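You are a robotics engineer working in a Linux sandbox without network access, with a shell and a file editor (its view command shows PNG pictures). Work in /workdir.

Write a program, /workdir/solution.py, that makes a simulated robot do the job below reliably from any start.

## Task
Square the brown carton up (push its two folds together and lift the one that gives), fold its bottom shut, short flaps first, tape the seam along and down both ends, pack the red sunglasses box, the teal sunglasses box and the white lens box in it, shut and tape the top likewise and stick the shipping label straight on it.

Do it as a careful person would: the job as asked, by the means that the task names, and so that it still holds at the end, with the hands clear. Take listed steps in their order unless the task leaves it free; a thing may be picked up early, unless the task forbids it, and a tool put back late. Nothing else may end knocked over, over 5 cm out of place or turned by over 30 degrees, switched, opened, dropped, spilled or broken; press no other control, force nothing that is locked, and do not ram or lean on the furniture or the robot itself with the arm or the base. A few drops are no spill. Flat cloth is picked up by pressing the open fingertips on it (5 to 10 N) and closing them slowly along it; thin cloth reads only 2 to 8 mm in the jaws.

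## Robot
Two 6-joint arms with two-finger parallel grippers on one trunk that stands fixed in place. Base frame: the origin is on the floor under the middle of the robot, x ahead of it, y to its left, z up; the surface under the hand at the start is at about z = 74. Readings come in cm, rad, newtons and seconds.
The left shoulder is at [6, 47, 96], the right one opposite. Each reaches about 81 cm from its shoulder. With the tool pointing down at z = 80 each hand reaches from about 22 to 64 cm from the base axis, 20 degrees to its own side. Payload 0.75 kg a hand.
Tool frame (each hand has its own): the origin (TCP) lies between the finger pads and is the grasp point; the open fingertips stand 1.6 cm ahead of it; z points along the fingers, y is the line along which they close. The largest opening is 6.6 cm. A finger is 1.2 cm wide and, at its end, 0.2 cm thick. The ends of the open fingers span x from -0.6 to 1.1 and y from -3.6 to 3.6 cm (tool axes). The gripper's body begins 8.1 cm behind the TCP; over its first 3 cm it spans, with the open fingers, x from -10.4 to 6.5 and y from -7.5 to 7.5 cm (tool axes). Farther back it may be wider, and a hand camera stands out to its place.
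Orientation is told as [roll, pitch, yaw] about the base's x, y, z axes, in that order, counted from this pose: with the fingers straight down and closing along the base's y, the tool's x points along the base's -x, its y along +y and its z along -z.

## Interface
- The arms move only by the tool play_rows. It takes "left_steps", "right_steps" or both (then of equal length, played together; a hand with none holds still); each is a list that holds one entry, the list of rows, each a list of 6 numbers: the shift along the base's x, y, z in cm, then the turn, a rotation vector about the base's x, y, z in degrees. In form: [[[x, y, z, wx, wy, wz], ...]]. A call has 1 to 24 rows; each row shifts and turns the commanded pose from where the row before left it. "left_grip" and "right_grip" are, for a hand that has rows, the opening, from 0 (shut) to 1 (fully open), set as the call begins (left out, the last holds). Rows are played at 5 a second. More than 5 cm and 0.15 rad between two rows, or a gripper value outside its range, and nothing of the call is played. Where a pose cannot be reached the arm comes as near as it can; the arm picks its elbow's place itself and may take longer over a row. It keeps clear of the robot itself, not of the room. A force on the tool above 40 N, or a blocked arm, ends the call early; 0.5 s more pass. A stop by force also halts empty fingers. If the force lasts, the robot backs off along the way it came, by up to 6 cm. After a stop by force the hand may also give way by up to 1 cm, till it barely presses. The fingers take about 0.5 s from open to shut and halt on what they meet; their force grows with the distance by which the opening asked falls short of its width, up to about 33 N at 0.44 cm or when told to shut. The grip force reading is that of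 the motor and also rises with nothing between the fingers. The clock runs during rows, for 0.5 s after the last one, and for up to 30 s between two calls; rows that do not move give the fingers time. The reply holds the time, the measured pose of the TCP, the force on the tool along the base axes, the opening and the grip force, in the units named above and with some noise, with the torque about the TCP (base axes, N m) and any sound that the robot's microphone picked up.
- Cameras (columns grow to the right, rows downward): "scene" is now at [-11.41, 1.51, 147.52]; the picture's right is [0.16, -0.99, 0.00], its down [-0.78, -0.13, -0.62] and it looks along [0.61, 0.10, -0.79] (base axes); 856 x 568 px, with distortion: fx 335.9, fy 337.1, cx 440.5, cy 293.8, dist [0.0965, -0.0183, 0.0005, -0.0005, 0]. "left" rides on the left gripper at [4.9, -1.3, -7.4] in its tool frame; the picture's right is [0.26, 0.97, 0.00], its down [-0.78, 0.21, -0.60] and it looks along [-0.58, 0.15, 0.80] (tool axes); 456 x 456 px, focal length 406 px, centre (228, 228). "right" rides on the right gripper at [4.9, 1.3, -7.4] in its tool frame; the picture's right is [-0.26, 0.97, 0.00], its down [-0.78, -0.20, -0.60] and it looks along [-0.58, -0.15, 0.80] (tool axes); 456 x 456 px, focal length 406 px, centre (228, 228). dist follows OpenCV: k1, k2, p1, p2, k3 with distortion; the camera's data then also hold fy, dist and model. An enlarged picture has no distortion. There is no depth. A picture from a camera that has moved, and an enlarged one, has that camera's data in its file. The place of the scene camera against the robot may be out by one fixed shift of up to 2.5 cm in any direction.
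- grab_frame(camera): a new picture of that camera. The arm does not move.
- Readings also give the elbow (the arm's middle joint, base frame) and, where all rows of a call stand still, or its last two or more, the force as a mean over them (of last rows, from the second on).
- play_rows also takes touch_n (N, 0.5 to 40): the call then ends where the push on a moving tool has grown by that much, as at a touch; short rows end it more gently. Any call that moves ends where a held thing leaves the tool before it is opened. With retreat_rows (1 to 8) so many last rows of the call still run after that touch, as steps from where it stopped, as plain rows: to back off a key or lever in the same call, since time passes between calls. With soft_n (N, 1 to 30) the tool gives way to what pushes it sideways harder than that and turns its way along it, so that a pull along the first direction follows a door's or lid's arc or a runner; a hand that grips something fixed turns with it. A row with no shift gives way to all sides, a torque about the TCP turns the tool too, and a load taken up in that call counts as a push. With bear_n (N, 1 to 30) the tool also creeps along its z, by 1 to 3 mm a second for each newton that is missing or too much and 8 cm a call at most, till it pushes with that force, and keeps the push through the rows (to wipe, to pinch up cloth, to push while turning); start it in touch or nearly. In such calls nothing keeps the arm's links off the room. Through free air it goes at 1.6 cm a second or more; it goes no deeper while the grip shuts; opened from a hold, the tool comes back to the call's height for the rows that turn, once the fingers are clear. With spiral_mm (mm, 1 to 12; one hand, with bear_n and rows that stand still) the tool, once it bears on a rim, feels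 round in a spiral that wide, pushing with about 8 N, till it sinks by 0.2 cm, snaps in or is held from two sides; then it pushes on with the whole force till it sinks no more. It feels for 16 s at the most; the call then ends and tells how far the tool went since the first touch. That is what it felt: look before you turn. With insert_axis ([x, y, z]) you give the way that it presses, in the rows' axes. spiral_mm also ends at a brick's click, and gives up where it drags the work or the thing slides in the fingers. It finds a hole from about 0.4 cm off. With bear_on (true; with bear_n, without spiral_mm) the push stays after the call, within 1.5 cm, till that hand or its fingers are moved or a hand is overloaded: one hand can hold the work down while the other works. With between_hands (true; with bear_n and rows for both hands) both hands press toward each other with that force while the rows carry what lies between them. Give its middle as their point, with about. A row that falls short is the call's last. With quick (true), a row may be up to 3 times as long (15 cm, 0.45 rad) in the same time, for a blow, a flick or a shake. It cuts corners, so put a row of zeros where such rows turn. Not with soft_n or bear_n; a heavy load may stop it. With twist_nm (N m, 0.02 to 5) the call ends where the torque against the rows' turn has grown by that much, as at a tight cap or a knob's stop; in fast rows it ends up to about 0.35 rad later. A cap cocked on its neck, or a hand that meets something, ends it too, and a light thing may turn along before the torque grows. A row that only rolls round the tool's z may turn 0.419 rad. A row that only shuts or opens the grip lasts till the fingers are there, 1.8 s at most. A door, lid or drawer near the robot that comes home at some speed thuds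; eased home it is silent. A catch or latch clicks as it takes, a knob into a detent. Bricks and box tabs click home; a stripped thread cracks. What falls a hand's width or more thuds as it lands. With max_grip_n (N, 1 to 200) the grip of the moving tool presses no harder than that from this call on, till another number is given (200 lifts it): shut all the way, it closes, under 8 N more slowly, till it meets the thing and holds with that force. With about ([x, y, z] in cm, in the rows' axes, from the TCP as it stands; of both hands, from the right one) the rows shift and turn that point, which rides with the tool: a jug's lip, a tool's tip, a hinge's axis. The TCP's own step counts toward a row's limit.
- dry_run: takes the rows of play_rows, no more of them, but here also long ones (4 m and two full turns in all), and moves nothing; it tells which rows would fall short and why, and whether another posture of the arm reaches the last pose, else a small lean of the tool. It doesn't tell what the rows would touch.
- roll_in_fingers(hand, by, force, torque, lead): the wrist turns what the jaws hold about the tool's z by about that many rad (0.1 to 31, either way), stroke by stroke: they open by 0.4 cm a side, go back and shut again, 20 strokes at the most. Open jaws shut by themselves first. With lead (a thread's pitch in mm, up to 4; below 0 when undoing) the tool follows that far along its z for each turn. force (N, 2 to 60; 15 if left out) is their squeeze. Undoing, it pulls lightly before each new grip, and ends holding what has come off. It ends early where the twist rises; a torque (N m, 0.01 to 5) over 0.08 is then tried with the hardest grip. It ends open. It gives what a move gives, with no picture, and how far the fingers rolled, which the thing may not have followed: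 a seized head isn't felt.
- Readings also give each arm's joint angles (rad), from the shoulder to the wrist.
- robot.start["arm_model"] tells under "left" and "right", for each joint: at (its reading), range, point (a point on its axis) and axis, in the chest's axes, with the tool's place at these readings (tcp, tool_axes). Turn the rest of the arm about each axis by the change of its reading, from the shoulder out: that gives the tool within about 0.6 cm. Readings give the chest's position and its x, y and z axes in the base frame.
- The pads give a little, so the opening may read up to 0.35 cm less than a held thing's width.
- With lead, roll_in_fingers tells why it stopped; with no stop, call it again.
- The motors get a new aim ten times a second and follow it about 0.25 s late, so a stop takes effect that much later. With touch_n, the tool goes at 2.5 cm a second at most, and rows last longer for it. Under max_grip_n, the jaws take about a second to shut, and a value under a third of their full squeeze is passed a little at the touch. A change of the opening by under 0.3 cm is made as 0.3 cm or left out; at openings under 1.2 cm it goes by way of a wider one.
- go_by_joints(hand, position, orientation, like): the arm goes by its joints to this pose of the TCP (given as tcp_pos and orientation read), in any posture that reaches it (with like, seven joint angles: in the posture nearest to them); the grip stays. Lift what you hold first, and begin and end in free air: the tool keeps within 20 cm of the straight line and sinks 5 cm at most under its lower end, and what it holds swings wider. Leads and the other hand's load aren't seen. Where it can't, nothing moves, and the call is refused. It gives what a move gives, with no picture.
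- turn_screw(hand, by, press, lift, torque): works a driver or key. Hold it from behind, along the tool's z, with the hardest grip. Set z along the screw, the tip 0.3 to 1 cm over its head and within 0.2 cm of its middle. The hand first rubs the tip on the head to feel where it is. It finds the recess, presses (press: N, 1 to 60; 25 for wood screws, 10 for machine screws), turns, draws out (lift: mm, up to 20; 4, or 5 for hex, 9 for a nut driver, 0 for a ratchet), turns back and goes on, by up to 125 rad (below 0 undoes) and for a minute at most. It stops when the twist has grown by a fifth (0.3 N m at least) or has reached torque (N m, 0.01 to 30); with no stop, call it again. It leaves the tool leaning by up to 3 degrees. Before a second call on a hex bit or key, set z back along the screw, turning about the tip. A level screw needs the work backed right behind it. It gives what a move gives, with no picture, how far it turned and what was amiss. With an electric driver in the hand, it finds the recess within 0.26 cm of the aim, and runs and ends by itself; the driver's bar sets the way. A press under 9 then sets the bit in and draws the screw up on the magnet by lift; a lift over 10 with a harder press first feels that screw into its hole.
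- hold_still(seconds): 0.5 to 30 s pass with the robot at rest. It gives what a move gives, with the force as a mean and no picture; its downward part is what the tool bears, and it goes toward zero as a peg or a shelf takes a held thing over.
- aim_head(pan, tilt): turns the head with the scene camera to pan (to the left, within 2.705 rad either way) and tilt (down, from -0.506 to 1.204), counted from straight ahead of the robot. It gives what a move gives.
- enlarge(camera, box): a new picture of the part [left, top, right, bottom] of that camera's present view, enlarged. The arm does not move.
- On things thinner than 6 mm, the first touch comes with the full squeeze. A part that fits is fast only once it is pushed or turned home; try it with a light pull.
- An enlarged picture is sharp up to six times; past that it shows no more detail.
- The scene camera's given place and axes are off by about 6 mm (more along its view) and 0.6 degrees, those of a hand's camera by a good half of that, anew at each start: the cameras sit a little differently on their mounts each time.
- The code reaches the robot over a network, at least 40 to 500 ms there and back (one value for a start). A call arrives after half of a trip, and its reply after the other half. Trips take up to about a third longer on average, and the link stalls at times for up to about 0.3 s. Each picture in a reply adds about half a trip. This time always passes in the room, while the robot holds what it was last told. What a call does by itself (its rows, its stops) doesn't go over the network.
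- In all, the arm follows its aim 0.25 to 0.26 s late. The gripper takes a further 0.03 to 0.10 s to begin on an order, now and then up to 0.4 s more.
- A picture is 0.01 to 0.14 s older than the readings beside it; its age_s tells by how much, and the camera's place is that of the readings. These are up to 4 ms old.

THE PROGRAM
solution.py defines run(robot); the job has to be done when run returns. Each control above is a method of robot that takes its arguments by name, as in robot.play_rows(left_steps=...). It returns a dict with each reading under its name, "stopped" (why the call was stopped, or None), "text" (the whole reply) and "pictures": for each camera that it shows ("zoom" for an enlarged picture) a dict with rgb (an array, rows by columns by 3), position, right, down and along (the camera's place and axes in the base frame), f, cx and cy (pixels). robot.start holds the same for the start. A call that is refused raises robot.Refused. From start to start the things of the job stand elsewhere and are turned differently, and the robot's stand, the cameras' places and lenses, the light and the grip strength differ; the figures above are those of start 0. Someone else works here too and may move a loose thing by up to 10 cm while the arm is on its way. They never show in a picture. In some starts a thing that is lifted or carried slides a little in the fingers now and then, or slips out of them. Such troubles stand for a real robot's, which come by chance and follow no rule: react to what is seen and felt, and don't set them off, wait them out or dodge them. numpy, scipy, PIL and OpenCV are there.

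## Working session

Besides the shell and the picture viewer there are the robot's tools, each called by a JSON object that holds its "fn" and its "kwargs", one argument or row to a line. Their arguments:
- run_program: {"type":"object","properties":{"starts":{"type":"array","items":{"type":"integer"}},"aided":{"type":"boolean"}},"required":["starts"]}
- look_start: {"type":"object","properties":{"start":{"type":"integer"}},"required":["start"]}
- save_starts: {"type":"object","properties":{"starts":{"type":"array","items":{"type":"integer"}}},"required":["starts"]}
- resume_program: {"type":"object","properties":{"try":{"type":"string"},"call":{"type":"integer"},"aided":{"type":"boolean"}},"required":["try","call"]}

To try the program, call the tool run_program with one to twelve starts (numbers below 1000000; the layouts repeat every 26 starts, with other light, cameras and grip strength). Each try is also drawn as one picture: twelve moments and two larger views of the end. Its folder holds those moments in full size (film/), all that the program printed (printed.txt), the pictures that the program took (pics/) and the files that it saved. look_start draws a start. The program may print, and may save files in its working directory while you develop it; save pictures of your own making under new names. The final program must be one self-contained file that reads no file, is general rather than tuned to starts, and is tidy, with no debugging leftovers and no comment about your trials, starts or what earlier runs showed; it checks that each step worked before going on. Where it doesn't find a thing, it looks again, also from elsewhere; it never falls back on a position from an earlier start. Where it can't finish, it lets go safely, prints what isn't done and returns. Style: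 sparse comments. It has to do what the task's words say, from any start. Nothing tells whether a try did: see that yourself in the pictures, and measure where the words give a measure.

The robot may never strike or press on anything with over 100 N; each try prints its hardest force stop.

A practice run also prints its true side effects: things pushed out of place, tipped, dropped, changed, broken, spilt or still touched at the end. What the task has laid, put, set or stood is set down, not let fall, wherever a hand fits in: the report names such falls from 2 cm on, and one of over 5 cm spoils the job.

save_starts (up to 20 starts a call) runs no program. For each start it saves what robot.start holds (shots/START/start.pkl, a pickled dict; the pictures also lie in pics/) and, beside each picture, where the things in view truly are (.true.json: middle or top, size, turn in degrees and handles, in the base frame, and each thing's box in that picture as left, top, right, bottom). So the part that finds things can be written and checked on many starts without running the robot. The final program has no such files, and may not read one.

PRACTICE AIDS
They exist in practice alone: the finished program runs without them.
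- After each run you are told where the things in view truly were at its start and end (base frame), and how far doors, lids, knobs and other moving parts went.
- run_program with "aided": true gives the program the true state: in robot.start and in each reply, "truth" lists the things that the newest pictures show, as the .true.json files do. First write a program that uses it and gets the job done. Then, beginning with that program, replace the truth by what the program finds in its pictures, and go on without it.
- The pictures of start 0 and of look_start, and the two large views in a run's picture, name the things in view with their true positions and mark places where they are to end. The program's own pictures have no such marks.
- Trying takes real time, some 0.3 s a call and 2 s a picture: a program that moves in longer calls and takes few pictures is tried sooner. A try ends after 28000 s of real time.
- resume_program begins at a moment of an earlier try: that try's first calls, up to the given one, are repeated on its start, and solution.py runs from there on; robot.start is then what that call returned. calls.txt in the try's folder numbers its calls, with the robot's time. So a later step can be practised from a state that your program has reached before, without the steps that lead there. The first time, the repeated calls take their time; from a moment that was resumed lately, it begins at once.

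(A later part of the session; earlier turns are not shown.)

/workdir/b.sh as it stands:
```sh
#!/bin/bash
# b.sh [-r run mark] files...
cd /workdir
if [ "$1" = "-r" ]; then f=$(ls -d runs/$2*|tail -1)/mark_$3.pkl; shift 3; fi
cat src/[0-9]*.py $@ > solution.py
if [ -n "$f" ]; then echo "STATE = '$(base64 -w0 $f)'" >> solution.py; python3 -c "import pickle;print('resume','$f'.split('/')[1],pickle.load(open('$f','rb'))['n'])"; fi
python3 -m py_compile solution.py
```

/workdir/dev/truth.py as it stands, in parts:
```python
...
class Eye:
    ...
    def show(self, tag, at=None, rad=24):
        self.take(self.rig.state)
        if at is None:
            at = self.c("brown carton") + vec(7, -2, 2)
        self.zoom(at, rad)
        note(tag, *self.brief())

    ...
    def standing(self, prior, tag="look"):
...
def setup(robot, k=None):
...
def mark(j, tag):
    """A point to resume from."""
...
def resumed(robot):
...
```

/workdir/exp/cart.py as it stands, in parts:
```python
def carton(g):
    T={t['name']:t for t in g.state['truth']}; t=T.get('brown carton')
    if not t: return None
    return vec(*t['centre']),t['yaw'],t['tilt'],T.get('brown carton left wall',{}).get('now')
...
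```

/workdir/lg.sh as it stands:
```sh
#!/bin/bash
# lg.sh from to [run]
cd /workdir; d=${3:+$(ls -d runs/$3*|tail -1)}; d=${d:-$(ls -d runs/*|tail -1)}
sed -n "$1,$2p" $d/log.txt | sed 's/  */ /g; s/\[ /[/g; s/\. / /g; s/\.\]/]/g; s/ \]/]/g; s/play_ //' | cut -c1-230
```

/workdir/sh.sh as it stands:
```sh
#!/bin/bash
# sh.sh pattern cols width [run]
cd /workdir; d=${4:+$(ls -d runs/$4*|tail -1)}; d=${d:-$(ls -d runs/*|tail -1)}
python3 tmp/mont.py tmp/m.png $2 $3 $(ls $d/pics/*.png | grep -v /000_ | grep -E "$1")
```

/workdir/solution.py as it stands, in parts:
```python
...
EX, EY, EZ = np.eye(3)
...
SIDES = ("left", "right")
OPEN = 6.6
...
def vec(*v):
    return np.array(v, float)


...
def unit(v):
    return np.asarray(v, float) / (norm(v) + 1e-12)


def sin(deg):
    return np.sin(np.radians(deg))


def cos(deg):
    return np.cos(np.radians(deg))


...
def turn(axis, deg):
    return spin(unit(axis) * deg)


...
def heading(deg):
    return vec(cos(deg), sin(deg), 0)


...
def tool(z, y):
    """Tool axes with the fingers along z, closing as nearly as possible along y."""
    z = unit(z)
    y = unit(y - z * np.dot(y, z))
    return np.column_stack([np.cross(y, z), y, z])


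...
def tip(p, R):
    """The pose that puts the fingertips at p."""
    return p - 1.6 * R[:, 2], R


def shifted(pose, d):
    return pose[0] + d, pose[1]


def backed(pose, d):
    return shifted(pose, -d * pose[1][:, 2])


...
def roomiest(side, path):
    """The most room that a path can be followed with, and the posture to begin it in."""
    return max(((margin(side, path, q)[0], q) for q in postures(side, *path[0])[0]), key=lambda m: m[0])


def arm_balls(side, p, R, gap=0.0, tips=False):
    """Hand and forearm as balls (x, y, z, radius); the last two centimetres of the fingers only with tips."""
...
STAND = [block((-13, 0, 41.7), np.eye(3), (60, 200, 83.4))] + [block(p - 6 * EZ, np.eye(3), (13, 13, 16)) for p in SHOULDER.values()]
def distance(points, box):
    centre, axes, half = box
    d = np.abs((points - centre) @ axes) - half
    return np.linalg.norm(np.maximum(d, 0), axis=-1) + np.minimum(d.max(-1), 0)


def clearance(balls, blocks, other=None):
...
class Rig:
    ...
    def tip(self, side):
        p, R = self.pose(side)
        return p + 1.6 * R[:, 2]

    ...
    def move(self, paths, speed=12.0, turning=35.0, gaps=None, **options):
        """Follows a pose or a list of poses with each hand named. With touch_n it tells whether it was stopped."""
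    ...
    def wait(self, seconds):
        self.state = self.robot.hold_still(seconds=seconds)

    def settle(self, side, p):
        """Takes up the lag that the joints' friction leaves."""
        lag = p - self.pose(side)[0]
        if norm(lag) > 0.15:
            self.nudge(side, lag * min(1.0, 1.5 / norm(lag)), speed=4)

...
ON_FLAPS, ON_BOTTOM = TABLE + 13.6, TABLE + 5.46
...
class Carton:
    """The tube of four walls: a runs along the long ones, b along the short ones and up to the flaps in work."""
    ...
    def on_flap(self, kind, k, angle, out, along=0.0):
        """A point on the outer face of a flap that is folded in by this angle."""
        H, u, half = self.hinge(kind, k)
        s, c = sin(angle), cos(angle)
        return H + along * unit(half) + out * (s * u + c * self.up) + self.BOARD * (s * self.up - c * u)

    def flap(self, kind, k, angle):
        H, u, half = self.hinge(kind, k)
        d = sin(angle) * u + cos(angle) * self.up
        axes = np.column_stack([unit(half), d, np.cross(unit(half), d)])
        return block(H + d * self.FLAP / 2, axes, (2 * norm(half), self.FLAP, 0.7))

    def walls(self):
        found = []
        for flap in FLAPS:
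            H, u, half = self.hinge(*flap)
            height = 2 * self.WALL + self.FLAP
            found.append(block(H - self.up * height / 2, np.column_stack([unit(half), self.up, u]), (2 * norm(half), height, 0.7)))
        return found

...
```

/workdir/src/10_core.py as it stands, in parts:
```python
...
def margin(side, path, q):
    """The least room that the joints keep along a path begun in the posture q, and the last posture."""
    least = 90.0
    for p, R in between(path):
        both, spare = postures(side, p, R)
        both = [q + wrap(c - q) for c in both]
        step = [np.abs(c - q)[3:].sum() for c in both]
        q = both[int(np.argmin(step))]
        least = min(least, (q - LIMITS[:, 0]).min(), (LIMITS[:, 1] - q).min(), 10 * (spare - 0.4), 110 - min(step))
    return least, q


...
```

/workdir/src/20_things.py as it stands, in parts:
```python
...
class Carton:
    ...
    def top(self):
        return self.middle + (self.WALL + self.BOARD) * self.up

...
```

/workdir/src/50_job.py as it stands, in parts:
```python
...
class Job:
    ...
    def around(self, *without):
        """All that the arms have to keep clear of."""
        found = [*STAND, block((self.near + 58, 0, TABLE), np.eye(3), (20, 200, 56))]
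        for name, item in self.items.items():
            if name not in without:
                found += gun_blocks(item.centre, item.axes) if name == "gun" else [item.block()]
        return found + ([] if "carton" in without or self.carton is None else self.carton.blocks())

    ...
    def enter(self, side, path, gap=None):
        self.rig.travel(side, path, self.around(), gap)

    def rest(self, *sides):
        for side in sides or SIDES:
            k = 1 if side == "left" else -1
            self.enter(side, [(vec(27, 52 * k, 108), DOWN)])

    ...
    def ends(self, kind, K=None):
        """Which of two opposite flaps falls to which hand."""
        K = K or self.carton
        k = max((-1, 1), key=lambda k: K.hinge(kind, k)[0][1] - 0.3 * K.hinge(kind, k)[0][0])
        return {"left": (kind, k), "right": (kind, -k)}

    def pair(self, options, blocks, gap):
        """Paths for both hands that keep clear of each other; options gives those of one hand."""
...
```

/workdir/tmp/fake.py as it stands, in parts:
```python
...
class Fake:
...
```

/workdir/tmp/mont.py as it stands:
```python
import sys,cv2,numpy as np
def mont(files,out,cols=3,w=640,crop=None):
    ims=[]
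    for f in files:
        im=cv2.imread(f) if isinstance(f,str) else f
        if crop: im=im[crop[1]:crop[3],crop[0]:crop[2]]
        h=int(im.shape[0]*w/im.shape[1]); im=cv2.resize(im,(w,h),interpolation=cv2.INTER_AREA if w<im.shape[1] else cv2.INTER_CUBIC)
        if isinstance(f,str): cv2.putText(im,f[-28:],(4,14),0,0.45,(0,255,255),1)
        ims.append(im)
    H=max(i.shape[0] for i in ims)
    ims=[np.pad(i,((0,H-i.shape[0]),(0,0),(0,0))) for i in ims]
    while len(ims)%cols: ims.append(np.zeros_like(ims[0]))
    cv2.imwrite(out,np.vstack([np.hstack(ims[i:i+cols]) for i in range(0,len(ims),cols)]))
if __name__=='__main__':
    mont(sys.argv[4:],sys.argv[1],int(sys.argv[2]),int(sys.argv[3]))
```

```bash
cd /workdir
./lg.sh 24 53 044 | cut -c1-200
cat > tmp/off3.py <<'EOF'
import sys,time; sys.path[:0]=['/workdir','/workdir/tmp']
import solution as S, numpy as np
from solution import *
def search(K,side,k,m):
    out,eb=k*K.a,m*K.b; res=[]
    for s,ca,cb,tw,q in product((3,4,5),(1.5,2.5,3.5),(3.2,4.0),(-20,-10,0,10,20,30),(1,-1)):
        c=ca*out-cb*eb-np.sqrt(OPEN**2-ca*ca-cb*cb)*EZ
        z=unit(np.cross(c,eb)); z=z if z@out<0 else -z
        z=turn(c,tw*k*m)@z
        R=tool(z,q*c)
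        def pose(t,back=0): return tip(K.on_flap('long',m,t,4.4,k*s)+back*eb+c/2,R)
        path=[backed(pose(0,1.4),7),pose(0,1.4),pose(20),pose(40),pose(55)]
        cl=min(clearance(arm_balls(side,*p,OPEN),STAND+K.walls()+[K.flap('long',n,t) for n in(-1,1)]) for p,t in zip(path,(0,0,20,40,55)))
        jm=roomiest(side,path)[0]
        res.append((round(min(cl+.5,jm/15,1)-s/8,2),round(cl,1),round(jm),s,ca,cb,tw,q,np.round([z@out,z@eb,z[2]],2).tolist()))
    return max(res)
for z in (ON_FLAPS,ON_BOTTOM):
  for x,y,yaw in ((41,-12,-40),(46,-12,-40),(41,-8,-60),(46,-8,-60),(43,-5,-80)):
    K=Carton(vec(x,y,z),heading(yaw))
    print(z,x,y,yaw)
    for m in (1,-1): print('   L',m,search(K,'left',-1,m),'\n   R',-m,search(K,'right',1,-m))
EOF
python3 tmp/off3.py | sed 's/np.float64//g'
```

```text
23 {'right_grip': 1.0} R d[0.5 0.8 -0.2] tip[50.3 -19.4 103] F[-5 -2 -3] g6.6 
24 {'right_grip': 1.0} R d[-0.1 0.2 1.3] tip[50.1 -19 104.3] F[-4 -1 -2] g6.6 
25 L d[0 0 -4.5] tip[32.1 -4.4 99.1] F[1 -6 1] g6.6 R d[0 0 -4.5] tip[50.1 -19 98.3] F[6 3 1] g6.6 
26 {'left_grip': 0.76, 'right_grip': 0.76} L d[1 -0.7 0] tip[32.8 -4.9 100.9] F[-2 5 -1] g5.0 R d[-0.9 0.7 0.1] tip[49.4 -18.4 98.4] F[6 3 2] g5.0 
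27 L d[2.6 -2 -0.9] tip[35.2 -7 100.1] F[-4 7 0] g5.0 R d[-2.7 2.1 -0.9] tip[47.5 -17.2 97.9] F[10 -0 3] g5.1 
28 enlar {'camera': 'scene'} 
29 L d[1.9 -1.5 -1.9] tip[37.1 -8.4 98.5] F[-4 6 3] g5.0 R d[-1.9 1.5 -1.9] tip[45.3 -15.5 96.4] F[7 -2 4] g5.0 
30 enlar {'camera': 'scene'} 
31 L d[0.9 -0.7 -2.4] tip[38.2 -9.2 96.5] F[-1 -1 4] g5.0 R d[-0.9 0.7 -2.4] tip[44.3 -14.8 94.3] F[6 -0 4] g5.0 
32 enlar {'camera': 'scene'} 
33 hold_ {'seconds': 5} L d[0 0 0] tip[38.2 -9.3 96.3] F[0 1 4] g4.9 R d[0 0 0] tip[44.2 -14.6 94.3] F[5 0 4] g5.0 
34 L d[-5.1 3.9 8.8] tip[33.6 -5.5 101.9] F[-0 -0 -1] g5.0 R d[5.1 -3.9 8.8] tip[48.8 -17.9 103.5] F[-6 -3 -3] g5.0 
35 grab_ {'camera': 'scene'} 
36 enlar {'camera': 'scene'} 
MARK half
37 {'left_grip': 0.0} L d[0 0 0] tip[33.5 -5.4 102.2] F[0 1 -2] g0.0 
38 {'left_grip': 0.0} L d[0.3 -0.3 -2.4] tip[33.4 -5.6 101.9] F[1 -2 2] g0.0 
39 {'left_grip': 0.0} L d[-0.3 0.1 -0.4] tip[33.3 -5.4 101.5] F[-1 3 -0] g0.0 
40 {'left_grip': 0.0} L d[-0 0 -0.1] tip[33.3 -5.4 101.5] F[-1 3 -0] g0.0 
41 {'right_grip': 0.0} R d[0 0 0] tip[48.9 -17.9 103.6] F[-6 -2 -3] g0.0 
42 {'right_grip': 0.0} R d[0.3 2.2 -2.9] tip[49.3 -16 100.3] F[2 1 1] g0.0 
43 L d[1.7 -1.3 -12.3] tip[35.3 -6.6 88.7] F[6 -9 8] g0.0 R d[-1.3 0.9 -11.9] tip[47.7 -14.7 89.8] F[0 2 5] g0.0 
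44 enlar {'camera': 'scene'} 
45 L d[-0.7 0.2 -0] tip[35 -6.4 88.7] F[7 -9 6] g0.0 
46 R d[0.1 -0.3 -1] tip[47.6 -14.8 89] F[-0 2 10] g0.0 
47 hold_ {'seconds': 12} L d[0 0 0] tip[35 -6.3 88.8] F[7 -7 4] g0.0 R d[0 0 0] tip[47.6 -14.8 89] F[-1 3 11] g0.0 
48 enlar {'camera': 'scene'} 
49 L d[-1 1.1 12.3] tip[33.6 -5.5 98.6] F[-0 -0 -2] g0.0 R d[1.2 -0.6 12.8] tip[49.1 -16 100.7] F[-6 -4 -2] g0.0 
50 grab_ {'camera': 'scene'} 
51 enlar {'camera': 'scene'} 
87.6 41 -12 -40
   L 1 (0.5, (0.5), 44, 4, 3.5, 4.0, -10, -1, [-0.8, -0.14, -0.58]) 
   R -1 (0.5, (0.5), 19, 4, 3.5, 4.0, -10, -1, [-0.8, -0.14, -0.58])
   L -1 ((0.5), (0.5), 31, 4, 3.5, 4.0, 0, -1, [-0.75, 0.0, -0.67]) 
   R 1 (-0.38, (-0.4), 0, 3, 2.5, 4.0, 20, -1, [-0.73, 0.27, -0.63])
87.6 46 -12 -40
   L 1 (0.5, (0.5), 40, 4, 3.5, 4.0, -10, -1, [-0.8, -0.14, -0.58]) 
   R -1 ((0.35), (0.5), 13, 4, 3.5, 4.0, -10, -1, [-0.8, -0.14, -0.58])
   L -1 ((0.5), (0.5), 28, 4, 3.5, 4.0, 0, -1, [-0.75, 0.0, -0.67]) 
   R 1 ((-0.81), (-0.9), 6, 3, 3.5, 3.2, 30, -1, [-0.54, 0.44, -0.72])
87.6 41 -8 -60
   L 1 ((0.5), (0.5), 47, 4, 3.5, 4.0, 0, 1, [-0.75, -0.0, -0.67]) 
   R -1 (0.5, (0.5), 43, 4, 3.5, 4.0, -10, -1, [-0.8, -0.14, -0.58])
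   L -1 (0.5, (0.5), 49, 4, 3.5, 4.0, -10, 1, [-0.8, -0.14, -0.58]) 
   R 1 ((0.25), (0.3), 18, 4, 3.5, 4.0, 10, -1, [-0.66, 0.14, -0.74])
87.6 46 -8 -60
   L 1 ((0.5), (0.5), 41, 4, 3.5, 4.0, 0, 1, [-0.75, -0.0, -0.67]) 
   R -1 (0.5, (0.5), 37, 4, 3.5, 4.0, -10, -1, [-0.8, -0.14, -0.58])
   L -1 (0.5, (0.5), 45, 4, 3.5, 4.0, -10, 1, [-0.8, -0.14, -0.58]) 
   R 1 ((-0.26), (-0.4), 19, 3, 2.5, 4.0, 20, -1, [-0.73, 0.27, -0.63])
87.6 43 -5 -80
   L 1 ((0.5), (0.5), 36, 4, 3.5, 4.0, 0, 1, [-0.75, 0.0, -0.67]) 
   R -1 (0.5, (0.5), 53, 4, 3.5, 4.0, -10, -1, [-0.8, -0.14, -0.58])
   L -1 (0.5, (0.5), 51, 4, 3.5, 4.0, -10, 1, [-0.8, -0.14, -0.58]) 
   R 1 ((0.5), (0.5), 29, 4, 3.5, 4.0, 0, -1, [-0.75, -0.0, -0.67])
79.46 41 -12 -40
   L 1 (0.5, (0.5), 35, 4, 3.5, 4.0, -10, -1, [-0.8, -0.14, -0.58]) 
   R -1 (0.5, (0.5), 25, 4, 3.5, 4.0, -10, -1, [-0.8, -0.14, -0.58])
   L -1 ((0.5), (0.5), 26, 4, 3.5, 4.0, 0, -1, [-0.75, 0.0, -0.67]) 
   R 1 ((-0.26), (-0.4), 14, 3, 2.5, 4.0, 20, -1, [-0.73, 0.27, -0.63])
79.46 46 -12 -40
   L 1 ((0.5), (0.5), 30, 4, 3.5, 4.0, 0, 1, [-0.75, -0.0, -0.67]) 
   R -1 (0.5, (0.5), 15, 4, 3.5, 4.0, -10, -1, [-0.8, -0.14, -0.58])
   L -1 ((0.5), (0.5), 22, 4, 3.5, 4.0, 0, -1, [-0.75, 0.0, -0.67]) 
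   R 1 ((-0.74), (-0.6), 15, 5, 3.5, 4.0, 30, -1, [-0.44, 0.4, -0.8])
79.46 41 -8 -60
   L 1 ((0.5), (0.5), 39, 4, 3.5, 4.0, 0, 1, [-0.75, -0.0, -0.67]) 
   R -1 (0.5, (0.5), 36, 4, 3.5, 4.0, -10, -1, [-0.8, -0.14, -0.58])
   L -1 ((0.5), (0.5), 40, 4, 3.5, 4.0, 0, -1, [-0.75, 0.0, -0.67]) 
   R 1 ((0.25), (0.3), 21, 4, 3.5, 4.0, 10, -1, [-0.66, 0.14, -0.74])
79.46 46 -8 -60
   L 1 ((0.5), (0.5), 34, 4, 3.5, 4.0, 0, 1, [-0.75, -0.0, -0.67]) 
   R -1 (0.5, (0.5), 29, 4, 3.5, 4.0, -10, -1, [-0.8, -0.14, -0.58])
   L -1 (0.5, (0.5), 36, 4, 3.5, 4.0, -10, 1, [-0.8, -0.14, -0.58]) 
   R 1 ((-0.26), (-0.4), 15, 3, 2.5, 4.0, 20, -1, [-0.73, 0.27, -0.63])
79.46 43 -5 -80
   L 1 ((0.5), (0.5), 30, 4, 3.5, 4.0, 0, 1, [-0.75, 0.0, -0.67]) 
   R -1 (0.5, (0.5), 43, 4, 3.5, 4.0, -10, -1, [-0.8, -0.14, -0.58])
   L -1 (0.5, (0.5), 41, 4, 3.5, 4.0, -10, 1, [-0.8, -0.14, -0.58]) 
   R 1 ((0.5), (0.5), 24, 4, 3.5, 4.0, 0, -1, [-0.75, -0.0, -0.67])
```

```bash
cd /workdir && cat >> src/50_job.py <<'EOF'

    def start_long(self, end=52):
        """Bends the long flaps in, each with one finger, while the other fingers hold the short flaps out of their way."""
        K, rig, flaps = self.carton, self.rig, self.ends("short")
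        angles = (0, 0, 0, 18, 36, end)
        solid = [K.walls() + [K.flap("long", m, t) for m in (-1, 1)] for t in angles]

        def options(side):
            k = flaps[side][1]
            m = k * (1 if K.a[0] * k * (side == "right") + -K.a[0] * k * (side == "left") < 0 else -1)
            out, wide = k * K.a, m * K.b
            for along, dip, aside, roll, q in product((3, 4, 5), (22, 28, 34, 40), (-6, 0, 6, 12), (22, 30, 38), (1, -1)):
                z = -cos(dip) * (cos(aside) * out + sin(aside) * wide) - sin(dip) * EZ
                flat = tool(z, wide)[:, 1]
                steep = tool(z, EZ)[:, 1]

                def pose(t, roll, back=0.0):
                    R = tool(z, q * (cos(roll) * steep + sin(roll) * flat))
                    span = OPEN * q * R[:, 1]
                    return tip(K.on_flap("long", m, t, span[2] - 1.0, k * along) + back * wide - span / 2, R)

                ready = pose(0, max(roll, 36), 1.7)
                path = [shifted(backed(ready, 4), 4 * EZ), ready] + [pose(t, roll) for t in angles[2:]]
                room = min(clearance(arm_balls(side, *p, OPEN), blocks) for p, blocks in zip(path, solid))
                if room > -0.3:
                    yield along / 6 + (1 - cos(roll) * cos(dip)) * 3 - min(room, 0.6), path, (along, dip, aside, roll, q, round(room, 1))

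        plan = self.pair(options, self.around("carton"), OPEN)
        paths = {s: plan[s][0] for s in SIDES}
        for s in SIDES:
            self.enter(s, paths[s], OPEN)
        rig.move({s: paths[s][1] for s in SIDES}, speed=4)
        self.eye.show("ready")
        rig.move({s: paths[s][2] for s in SIDES}, speed=3)
        for s in SIDES:
            rig.settle(s, paths[s][2][0])
        self.eye.show("touch")
        lag = {s: rig.aim[s][0] - paths[s][2][0] for s in SIDES}
        for i in (3, 4, 5):
            rig.move({s: shifted(paths[s][i], lag[s]) for s in SIDES}, speed=2.5)
            self.eye.show("long %d" % i)
        rig.wait(10)
        rig.move({s: [paths[s][4], backed(paths[s][4], 9)] for s in SIDES}, speed=5)
EOF
python3 - <<'EOF'
s=open('/workdir/src/50_job.py').read()
s=s.replace('''            m = k * (1 if K.a[0] * k * (side == "right") + -K.a[0] * k * (side == "left") < 0 else -1)
''','''            m = -k
''')
open('/workdir/src/50_job.py','w').write(s)
EOF
cat > dev/t3.py <<'EOF'


def run(robot):
    j = resumed(robot); g = j.rig
    j.start_long()
    j.carton = j.eye.standing(j.carton); mark(j, "started")
EOF
./b.sh -r 044 shorts dev/truth.py dev/t3.py
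cat > tmp/off2.py <<'EOF'
import sys,time; sys.path[:0]=['/workdir','/workdir/tmp']
import solution as S, numpy as np
from solution import *
from fake import Fake
S.Eye.show=lambda *a,**k:None; S.Eye.angles=lambda s:''
for x,y,yaw in ((41,-12,-40),(46,-12,-40),(42,-3,-75)):
  for z in (ON_FLAPS,ON_BOTTOM):
    t=time.time(); print('---',x,y,z)
    j=S.setup(Fake(S,1),1); j.items={}; j.rest(); j.carton=Carton(vec(x,y,z),heading(yaw),EZ,90)
    try:
        j.carton.flaps.update({('short',1):78,('short',-1):78}); j.start_long(); print(time.time()-t)
    except Trouble as e: print('TROUBLE',e)
EOF
python3 tmp/off2.py | sed 's/np.float64//g'
```

```text
resume 044_start1 122
--- 41 -12 87.6
layout 1 ['red', 'teal', 'white', 'feeder']Traceback (most recent call last):
  File "/workdir/tmp/off2.py", line 11, in <module>
    j.carton.flaps.update({('short',1):78,('short',-1):78}); j.start_long(); print(time.time()-t)
                                                             ~~~~~~~~~~~~^^
  File "/workdir/solution.py", line 885, in start_long
    plan = self.pair(options, self.around("carton"), OPEN)
  File "/workdir/solution.py", line 748, in pair
    two = choose(second, options(second), blocks, gap, [arm_balls(first, *pose, gap) for pose in one[1]])
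                                                                                                 ~~~^^^
TypeError: 'NoneType' object is not subscriptable
```

```bash
cd /workdir && cat > tmp/off3.py <<'EOF'
import sys,time; sys.path[:0]=['/workdir','/workdir/tmp']
from solution import *
K=Carton(vec(41,-12,ON_FLAPS),heading(-40)); k=-1;m=1;side='left'; out,wide=k*K.a,m*K.b
angles=(0,0,0,18,36,50); res=[]
solid = [K.walls() + [K.flap("long", n, t) for n in (-1, 1)] for t in angles]
for along,dip,aside,roll,q in product((3,4,5,6),(16,22,28,34,40),(-12,-6,0,6,12),(14,22,30,38),(1,-1)):
    z = -cos(dip) * (cos(aside) * out + sin(aside) * wide) - sin(dip) * EZ
    flat = tool(z, wide)[:, 1]; steep = tool(z, EZ)[:, 1]
    def pose(t, roll, back=0.0):
        R = tool(z, q * (cos(roll) * steep + sin(roll) * flat)); span = OPEN * q * R[:, 1]
        return tip(K.on_flap("long", m, t, span[2] - 1.0, k * along) + back * wide - span / 2, R)
    ready = pose(0, max(roll, 36), 1.7)
    path = [shifted(backed(ready, 4), 4 * EZ), ready] + [pose(t, roll) for t in angles[2:]]
    cl=[];who=[]
    for p,bl in zip(path,solid):
        B=arm_balls(side,*p,OPEN); D=np.array([distance(B[:,:3],b)-B[:,3] for b in bl]); cl.append(D.min()); who.append(tuple(int(v) for v in np.unravel_index(D.argmin(),D.shape)))
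    res.append((along,round(min(cl),1),dip,aside,roll,q,np.round(cl,1).tolist(),who))
for al in (3,4,5,6):
    for r in sorted([r for r in res if r[0]==al],key=lambda r:-r[1])[:3]: print(r)
EOF
python3 tmp/off3.py | sed 's/np.float64//g'
```

```text
(3, (-0.3), 34, 12, 38, 1, [0.1, -0.1, -0.3, 0.4, 0.1, -0.3], [(5, 0), (5, 1), (5, 4), (5, 8), (0, 1), (0, 1)])
(3, (-0.4), 40, 12, 38, 1, [0.1, -0.1, -0.4, 0.1, 0.6, 0.1], [(5, 0), (5, 1), (5, 8), (5, 8), (5, 2), (5, 2)])
(3, (-0.5), 40, 6, 30, -1, [0.2, -0.4, -0.2, -0.2, -0.0, -0.5], [(5, 3), (5, 4), (5, 13), (5, 13), (0, 4), (0, 4)])
(4, (-0.3), 34, 12, 38, 1, [1.0, 0.0, -0.3, 0.5, 0.1, -0.3], [(5, 0), (5, 1), (5, 4), (0, 1), (0, 1), (0, 1)])
(4, (-0.3), 40, 0, 38, -1, [1.4, 0.3, -0.3, 0.4, 0.1, -0.3], [(5, 3), (5, 13), (5, 2), (0, 4), (0, 4), (0, 4)])
(4, (-0.3), 40, 6, 38, -1, [1.1, -0.1, 0.0, 0.4, 0.1, -0.3], [(5, 3), (5, 4), (5, 0), (0, 3), (0, 4), (0, 4)])
(5, (-0.5), 28, 6, 22, -1, [1.8, -0.3, -0.5, -0.5, -0.5, -0.5], [(5, 3), (0, 4), (0, 3), (0, 3), (0, 3), (0, 3)])
(5, (-0.5), 28, 6, 30, -1, [1.8, -0.3, -0.4, -0.4, -0.5, -0.5], [(5, 3), (0, 4), (0, 3), (0, 3), (0, 4), (0, 4)])
(5, (-0.5), 28, 12, 38, 1, [1.9, -0.2, -0.2, -0.3, -0.5, -0.5], [(5, 0), (0, 0), (0, 0), (0, 0), (0, 0), (0, 0)])
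(6, (-0.0), 40, 12, 14, -1, [3.1, 0.2, 0.0, 0.2, 0.0, -0.0], [(5, 3), (0, 3), (5, 0), (0, 3), (0, 3), (0, 3)])
(6, (-0.0), 40, 12, 22, -1, [3.1, 0.2, 0.1, 0.3, 0.1, -0.0], [(5, 3), (0, 3), (5, 0), (0, 3), (0, 3), (0, 3)])
(6, (-0.1), 40, 6, 22, -1, [2.9, 0.0, -0.1, 0.2, -0.1, -0.1], [(5, 3), (0, 3), (5, 1), (0, 3), (0, 3), (0, 3)])
```

```bash
cd /workdir && python3 - <<'EOF'
s=open('/workdir/src/50_job.py').read()
a=s.index("            for along, dip, aside, roll, q in product((3, 4, 5)")
b=s.index("        plan = self.pair(options, self.around(\"carton\"), OPEN)")
s=s[:a]+'''            for along, dip, aside, lever, q in product((3, 4, 5), (22, 28, 34, 40), (-6, 0, 6, 12), (3.4, 3.9, 4.4), (1, -1)):
                z = -cos(dip) * (cos(aside) * out + sin(aside) * wide) - sin(dip) * EZ
                flat, steep = tool(z, wide)[:, 1], tool(z, EZ)[:, 1]
                flat = unit(flat - steep * (flat @ steep))

                def pose(t, lever, back=0.0):
                    upper = K.on_flap("long", m, t, lever + t / 80, k * along) + back * wide
                    rise = min(1.0, (upper[2] - K.top[2] + 1.1) / OPEN / cos(dip))
                    span = OPEN * (rise * steep + np.sqrt(1 - rise ** 2) * flat)
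                    return tip(upper - span / 2, tool(z, q * span))

                ready = shifted(pose(0, min(lever, 4.2 * cos(dip) - 0.5), 1.7), 0.7 * EZ)
                path = [shifted(backed(ready, 4), 4 * EZ), ready] + [pose(t, lever) for t in angles[2:]]
                room = min(clearance(arm_balls(side, *p, OPEN), blocks) for p, blocks in zip(path, solid))
                if room > -0.4:
                    yield along / 5 + (4.4 - lever) / 2 - min(room, 0.6), path, (along, dip, aside, lever, q, round(room, 1))

'''+s[b:]
open('/workdir/src/50_job.py','w').write(s)
EOF
./b.sh -r 044 shorts dev/truth.py dev/t3.py; python3 tmp/off2.py | sed 's/np.float64//g' | grep -v layout
```

```text
resume 044_start1 122
--- 41 -12 87.6
   pair 1.9 [(3, 22, 12, 4.4, 1, (-0.3)), (3, 22, 12, 4.4, 1, (-0.3))]
      hop left [ 4. 12. 70.  0. 95. 13.] [  4.  12.  70. -13.  -9.  54.]
      hop left [  4.  12.  70. -13.  -9.  54.] [-54.  12.  70. -13.  -9.  54.]
      hop left [-54.  12.  70. -13.  -9.  54.] [-54.  13. 108. -13.  -9.  54.]
1.58205246925354
--- 41 -12 79.46
   pair 2.0 [(3, 22, 12, 4.4, 1, (-0.3)), (3, 22, 12, 4.4, 1, (-0.3))]
      hop left [ 4. 12. 70.  0. 95. 13.] [  4.  12.  70.  -5. -23.  46.]
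1.5398609638214111
--- 46 -12 87.6
   pair 1.82 [(3, 22, 12, 4.4, 1, (-0.3)), (4, 40, 12, 4.4, -1, (-0.3))]
      hop left [ 4. 12. 70.  0. 95. 13.] [ 4. 12. 70. 26. -7. 18.]
      hop left [ 4. 12. 70. 26. -7. 18.] [-49.  12.  70.  26.  -7.  18.]
      hop left [-49.  12.  70.  26.  -7.  18.] [-49.  18. 100.  26.  -7.  18.]
1.621825933456421
--- 46 -12 79.46
   pair 1.95 [(3, 22, 12, 4.4, 1, (-0.3)), (4, 40, 12, 4.4, -1, (-0.3))]
      hop left [ 4. 12. 70.  0. 95. 13.] [  4.  12.  70.   9. -20.  35.]
1.462127447128296
--- 42 -3 87.6
   pair 2.0 [(3, 22, 12, 4.4, 1, (-0.3)), (3, 22, 12, 4.4, 1, (-0.3))]
      hop left [ 4. 12. 70.  0. 95. 13.] [  4.  12.  70. 102. -56. -33.]
1.443746566772461
--- 42 -3 79.46
   pair 2.0 [(3, 22, 12, 4.4, 1, (-0.3)), (3, 22, 12, 4.4, 1, (-0.3))]
      hop left [ 4. 12. 70.  0. 95. 13.] [  4.  12.  70.  93. -55. -19.]
1.9945156574249268
```

```bash
cd /workdir && sed -i 's/10 \* (spare - 0.4), 110 - min(step))/10 * (spare - 0.4), 110 - min(step), abs(q[4]))/' src/10_core.py && ./b.sh -r 044 shorts dev/truth.py dev/t3.py; python3 tmp/off2.py | sed 's/np.float64//g' | grep -v layout | head -5
```

```text
resume 044_start1 122
--- 41 -12 87.6
   pair 1.74 [(3, 34, 0, 3.9, -1, (-0.3)), (3, 22, 12, 4.4, 1, (-0.3))]
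      hop left [ 4. 12. 70.  0. 95. 13.] [   4.   12.   70. -131.  -23.  -15.]
1.585221290588379
--- 41 -12 79.46
```

{"fn": "resume_program", "kwargs": {
  "try": "044_start1",
  "call": 122,
  "aided": true
}}

```text
start 1: the program ran to its end; ended at 321 s after 23 calls; force stops 0; side effects: none; picture: runs/046_start1/film.png
truly, at the start (base frame, cm): brown carton middle [34.7, -12.3, 74.2], turned -76.0 degrees; red sunglasses box middle [41.1, 8.3, 76.1], turned 13.0 degrees; brown carton inside top [30.4, -13.4, 82.8], turned -76.0 degrees; teal sunglasses box middle [43.6, 19.9, 76.1], turned 9.0 degrees; white lens box middle [59.5, 5.6, 76.0], turned -164.0 degrees; shipping label middle [58.3, 22.5, 81.5], turned -93.0 degrees; brown carton left wall middle [33.9, -8.9, 74.9], turned to 2.0 degrees (shut 90.0, open 0.0); brown carton left bottom flap middle [25.2, -11.1, 74.9], turned to 0.0 degrees (shut 90.0, open 0.0); brown carton front bottom flap middle [25.6, -14.6, 74.2], turned to 0.0 degrees (shut 90.0, open 0.0); brown carton left top flap middle [42.6, -6.7, 74.9], turned to 0.0 degrees (shut 90.0, open 0.0); brown carton back wall middle [39.0, -28.7, 75.2], turned to 178.0 degrees (shut 90.0, open 0.0); brown carton back bottom flap middle [29.9, -31.1, 75.2], turned to 0.0 degrees (shut 90.0, open 0.0); brown carton front top flap middle [43.8, -10.0, 74.2], turned to 0.0 degrees (shut 90.0, open 0.0); brown carton back top flap middle [48.1, -26.4, 75.2], turned to 0.0 degrees (shut 90.0, open 0.0); label feeder middle [60.9, 22.4, 77.7], turned -93.0 degrees
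truly, at the end (base frame, cm): brown carton middle [30.6, -18.7, 87.6], turned -40.0 degrees; red sunglasses box middle [34.4, 28.0, 76.1], turned 16.0 degrees; brown carton inside top [36.2, -12.0, 92.1], turned -40.0 degrees; teal sunglasses box middle [43.6, 19.9, 76.1], turned 9.0 degrees; white lens box middle [59.5, 5.6, 76.0], turned -164.0 degrees; shipping label middle [58.3, 22.5, 81.5], turned -93.0 degrees; brown carton left bottom flap middle [30.2, -6.9, 93.3], turned to 77.3 degrees (shut 90.0, open 0.0); brown carton back bottom flap middle [41.9, -5.6, 97.0], turned to 1.9 degrees (shut 90.0, open 0.0); brown carton right bottom flap middle [42.4, -17.2, 93.1], turned to 79.8 degrees (shut 90.0, open 0.0); brown carton right wall middle [45.6, -20.0, 87.6], turned to 89.6 degrees (shut 90.0, open 0.0); brown carton left wall middle [27.0, -4.2, 87.6], turned to 89.6 degrees (shut 90.0, open 0.0); brown carton back wall middle [41.9, -5.5, 87.6], turned to 90.4 degrees (shut 90.0, open 0.0); brown carton front bottom flap middle [30.6, -18.7, 97.0], turned to -1.3 degrees (shut 90.0, open 0.0); brown carton left top flap middle [26.9, -4.1, 78.6], turned to -0.9 degrees (shut 90.0, open 0.0); brown carton right top flap middle [45.6, -20.0, 78.6], turned to -0.7 degrees (shut 90.0, open 0.0); brown carton back top flap middle [41.7, -5.7, 78.3], turned to 4.5 degrees (shut 90.0, open 0.0)
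truly, parts that move: brown carton left wall turns from 90 (shut) to 0 (open) degrees: 2 at the start, 2 to 89.6 on the way, 89.6 at the end; brown carton left bottom flap turns from 90 (shut) to 0 (open) degrees: 0 at the start, 0 to 97.1 on the way, 77.3 at the end; brown carton front bottom flap turns from 90 (shut) to 0 (open) degrees: 0 at the start, -1.4 to 0 on the way, -1.3 at the end; brown carton left top flap turns from 90 (shut) to 0 (open) degrees: 0 at the start, -0.9 to 0 on the way, -0.9 at the end; brown carton back wall turns from 90 (shut) to 0 (open) degrees: 178 at the start, 90.4 to 178 on the way, 90.4 at the end; brown carton back bottom flap turns from 90 (shut) to 0 (open) degrees: 0 at the start, -0.8 to 14 on the way, 1.9 at the end; brown carton front top flap turns from 90 (shut) to 0 (open) degrees: 0 at the start, 0 to 1 on the way, 1 at the end; brown carton back top flap turns from 90 (shut) to 0 (open) degrees: 0 at the start, 0 to 15.2 on the way, 4.5 at the end
   pair 1.72 [(3, 34, 0, 3.9, -1, np.float64(-0.3)), (3, 22, 12, 4.4, 1, np.float64(-0.3))]
   ready {'leftB': 97, 'leftwall': 88, 'rightB': 82} [31.0, -17.7, 87.6] -59.0 90
   touch {'backB': 5, 'leftB': 96, 'leftwall': 88, 'rightB': 87} [30.8, -17.6, 87.6] -59.0 90
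   long 3 {'backB': 8, 'backT': 5, 'leftB': 96, 'leftwall': 88, 'rightB': 88} [31.4, -17.2, 87.6] -58.0 90
   long 4 {'backB': 14, 'backT': 13, 'leftB': 96, 'leftwall': 88, 'rightB': 88} [32.5, -18.1, 87.6] -52.0 91
   long 5 {'backB': 12, 'backT': 15, 'leftB': 94, 'leftwall': 88, 'rightB': 89} [33.3, -19.4, 87.6] -43.0 91
   look {'backT': 4, 'leftB': 77, 'leftwall': 90, 'rightB': 80} [30.6, -18.7, 87.6] -40.0 90
MARK started 145
```

```bash
cd /workdir && ./lg.sh 1 24 046 | cut -c1-200 && ./sh.sh zoom 3 520 046
```

```text
1 L d[19.7 37.5 7] tip[53.2 32.3 107] F[2 -1 -1] g0.0 
2 go_by {'hand': 'left'} L d[0 0 0] tip[67.4 28.6 122.6] F[5 -2 2] g0.0 
3 L d[-25.6 -28.9 -24] tip[40.1 -0.5 100.8] F[2 -3 10] g0.0 
4 {'left_grip': 1.0} L d[0 0 0] tip[40 -0.3 100.3] F[-0 -1 0] g6.6 
5 R d[-7.7 -8.1 -1.2] tip[41 -23.3 99.4] F[4 1 0] g0.0 
6 {'right_grip': 1.0} R d[0 0 0] tip[41 -23.2 99.4] F[0 0 -1] g6.6 
7 L d[2.5 -2.1 -6.2] tip[42.3 -2.3 93.9] F[-3 2 2] g6.6 R d[-2.3 2.9 -5.5] tip[38.7 -20.6 95.5] F[2 -1 2] g6.6 
8 grab_ {'camera': 'scene'} 
9 enlar {'camera': 'scene'} 
10 L d[-0.9 -0.6 -0.2] tip[41.8 -3.1 94.5] F[0 -1 6] g6.5 R d[0.7 0.7 -0.2] tip[39.1 -19.9 95.4] F[-2 -2 5] g6.5 
11 L d[-0.1 -0 -0.2] tip[41.8 -3.1 94.5] F[0 1 8] g6.6 
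12 R d[-0.1 0.2 -0.9] tip[39.2 -19.7 95.4] F[-1 -6 13] g6.4 
13 enlar {'camera': 'scene'} 
14 L d[-0.8 -0.9 0.1] tip[42 -2.9 94.5] F[3 6 7] g6.6 R d[0.9 1 0.1] tip[40.2 -19 95.4] F[-7 -8 15] g6.3 
15 enlar {'camera': 'scene'} 
16 L d[-1 -1.3 -0.2] tip[40.8 -4.4 94.2] F[1 9 6] g6.6 R d[1.1 1.4 -0.2] tip[41.6 -18.2 95.1] F[-5 -10 15] g6.3 
17 enlar {'camera': 'scene'} 
18 L d[-0.8 -1.3 -0.3] tip[40.1 -5.5 93.9] F[-2 12 8] g6.6 R d[1 1.3 -0.4] tip[42.6 -16.7 94.7] F[-5 -9 13] g6.4 
19 enlar {'camera': 'scene'} 
20 hold_ {'seconds': 10} L d[0 0 0] tip[40.1 -5.6 93.9] F[-3 13 8] g6.6 R d[0 0 0] tip[42.7 -16.6 94.6] F[-4 -10 12] g6.4 
21 L d[-4.8 6.1 5.5] tip[34.3 -0.7 97] F[2 -4 -2] g6.6 R d[4.2 -8.1 4.7] tip[46.3 -23.9 98] F[-5 -1 -0] g6.6 
22 grab_ {'camera': 'scene'} 
23 enlar {'camera': 'scene'} 
MARK started
```

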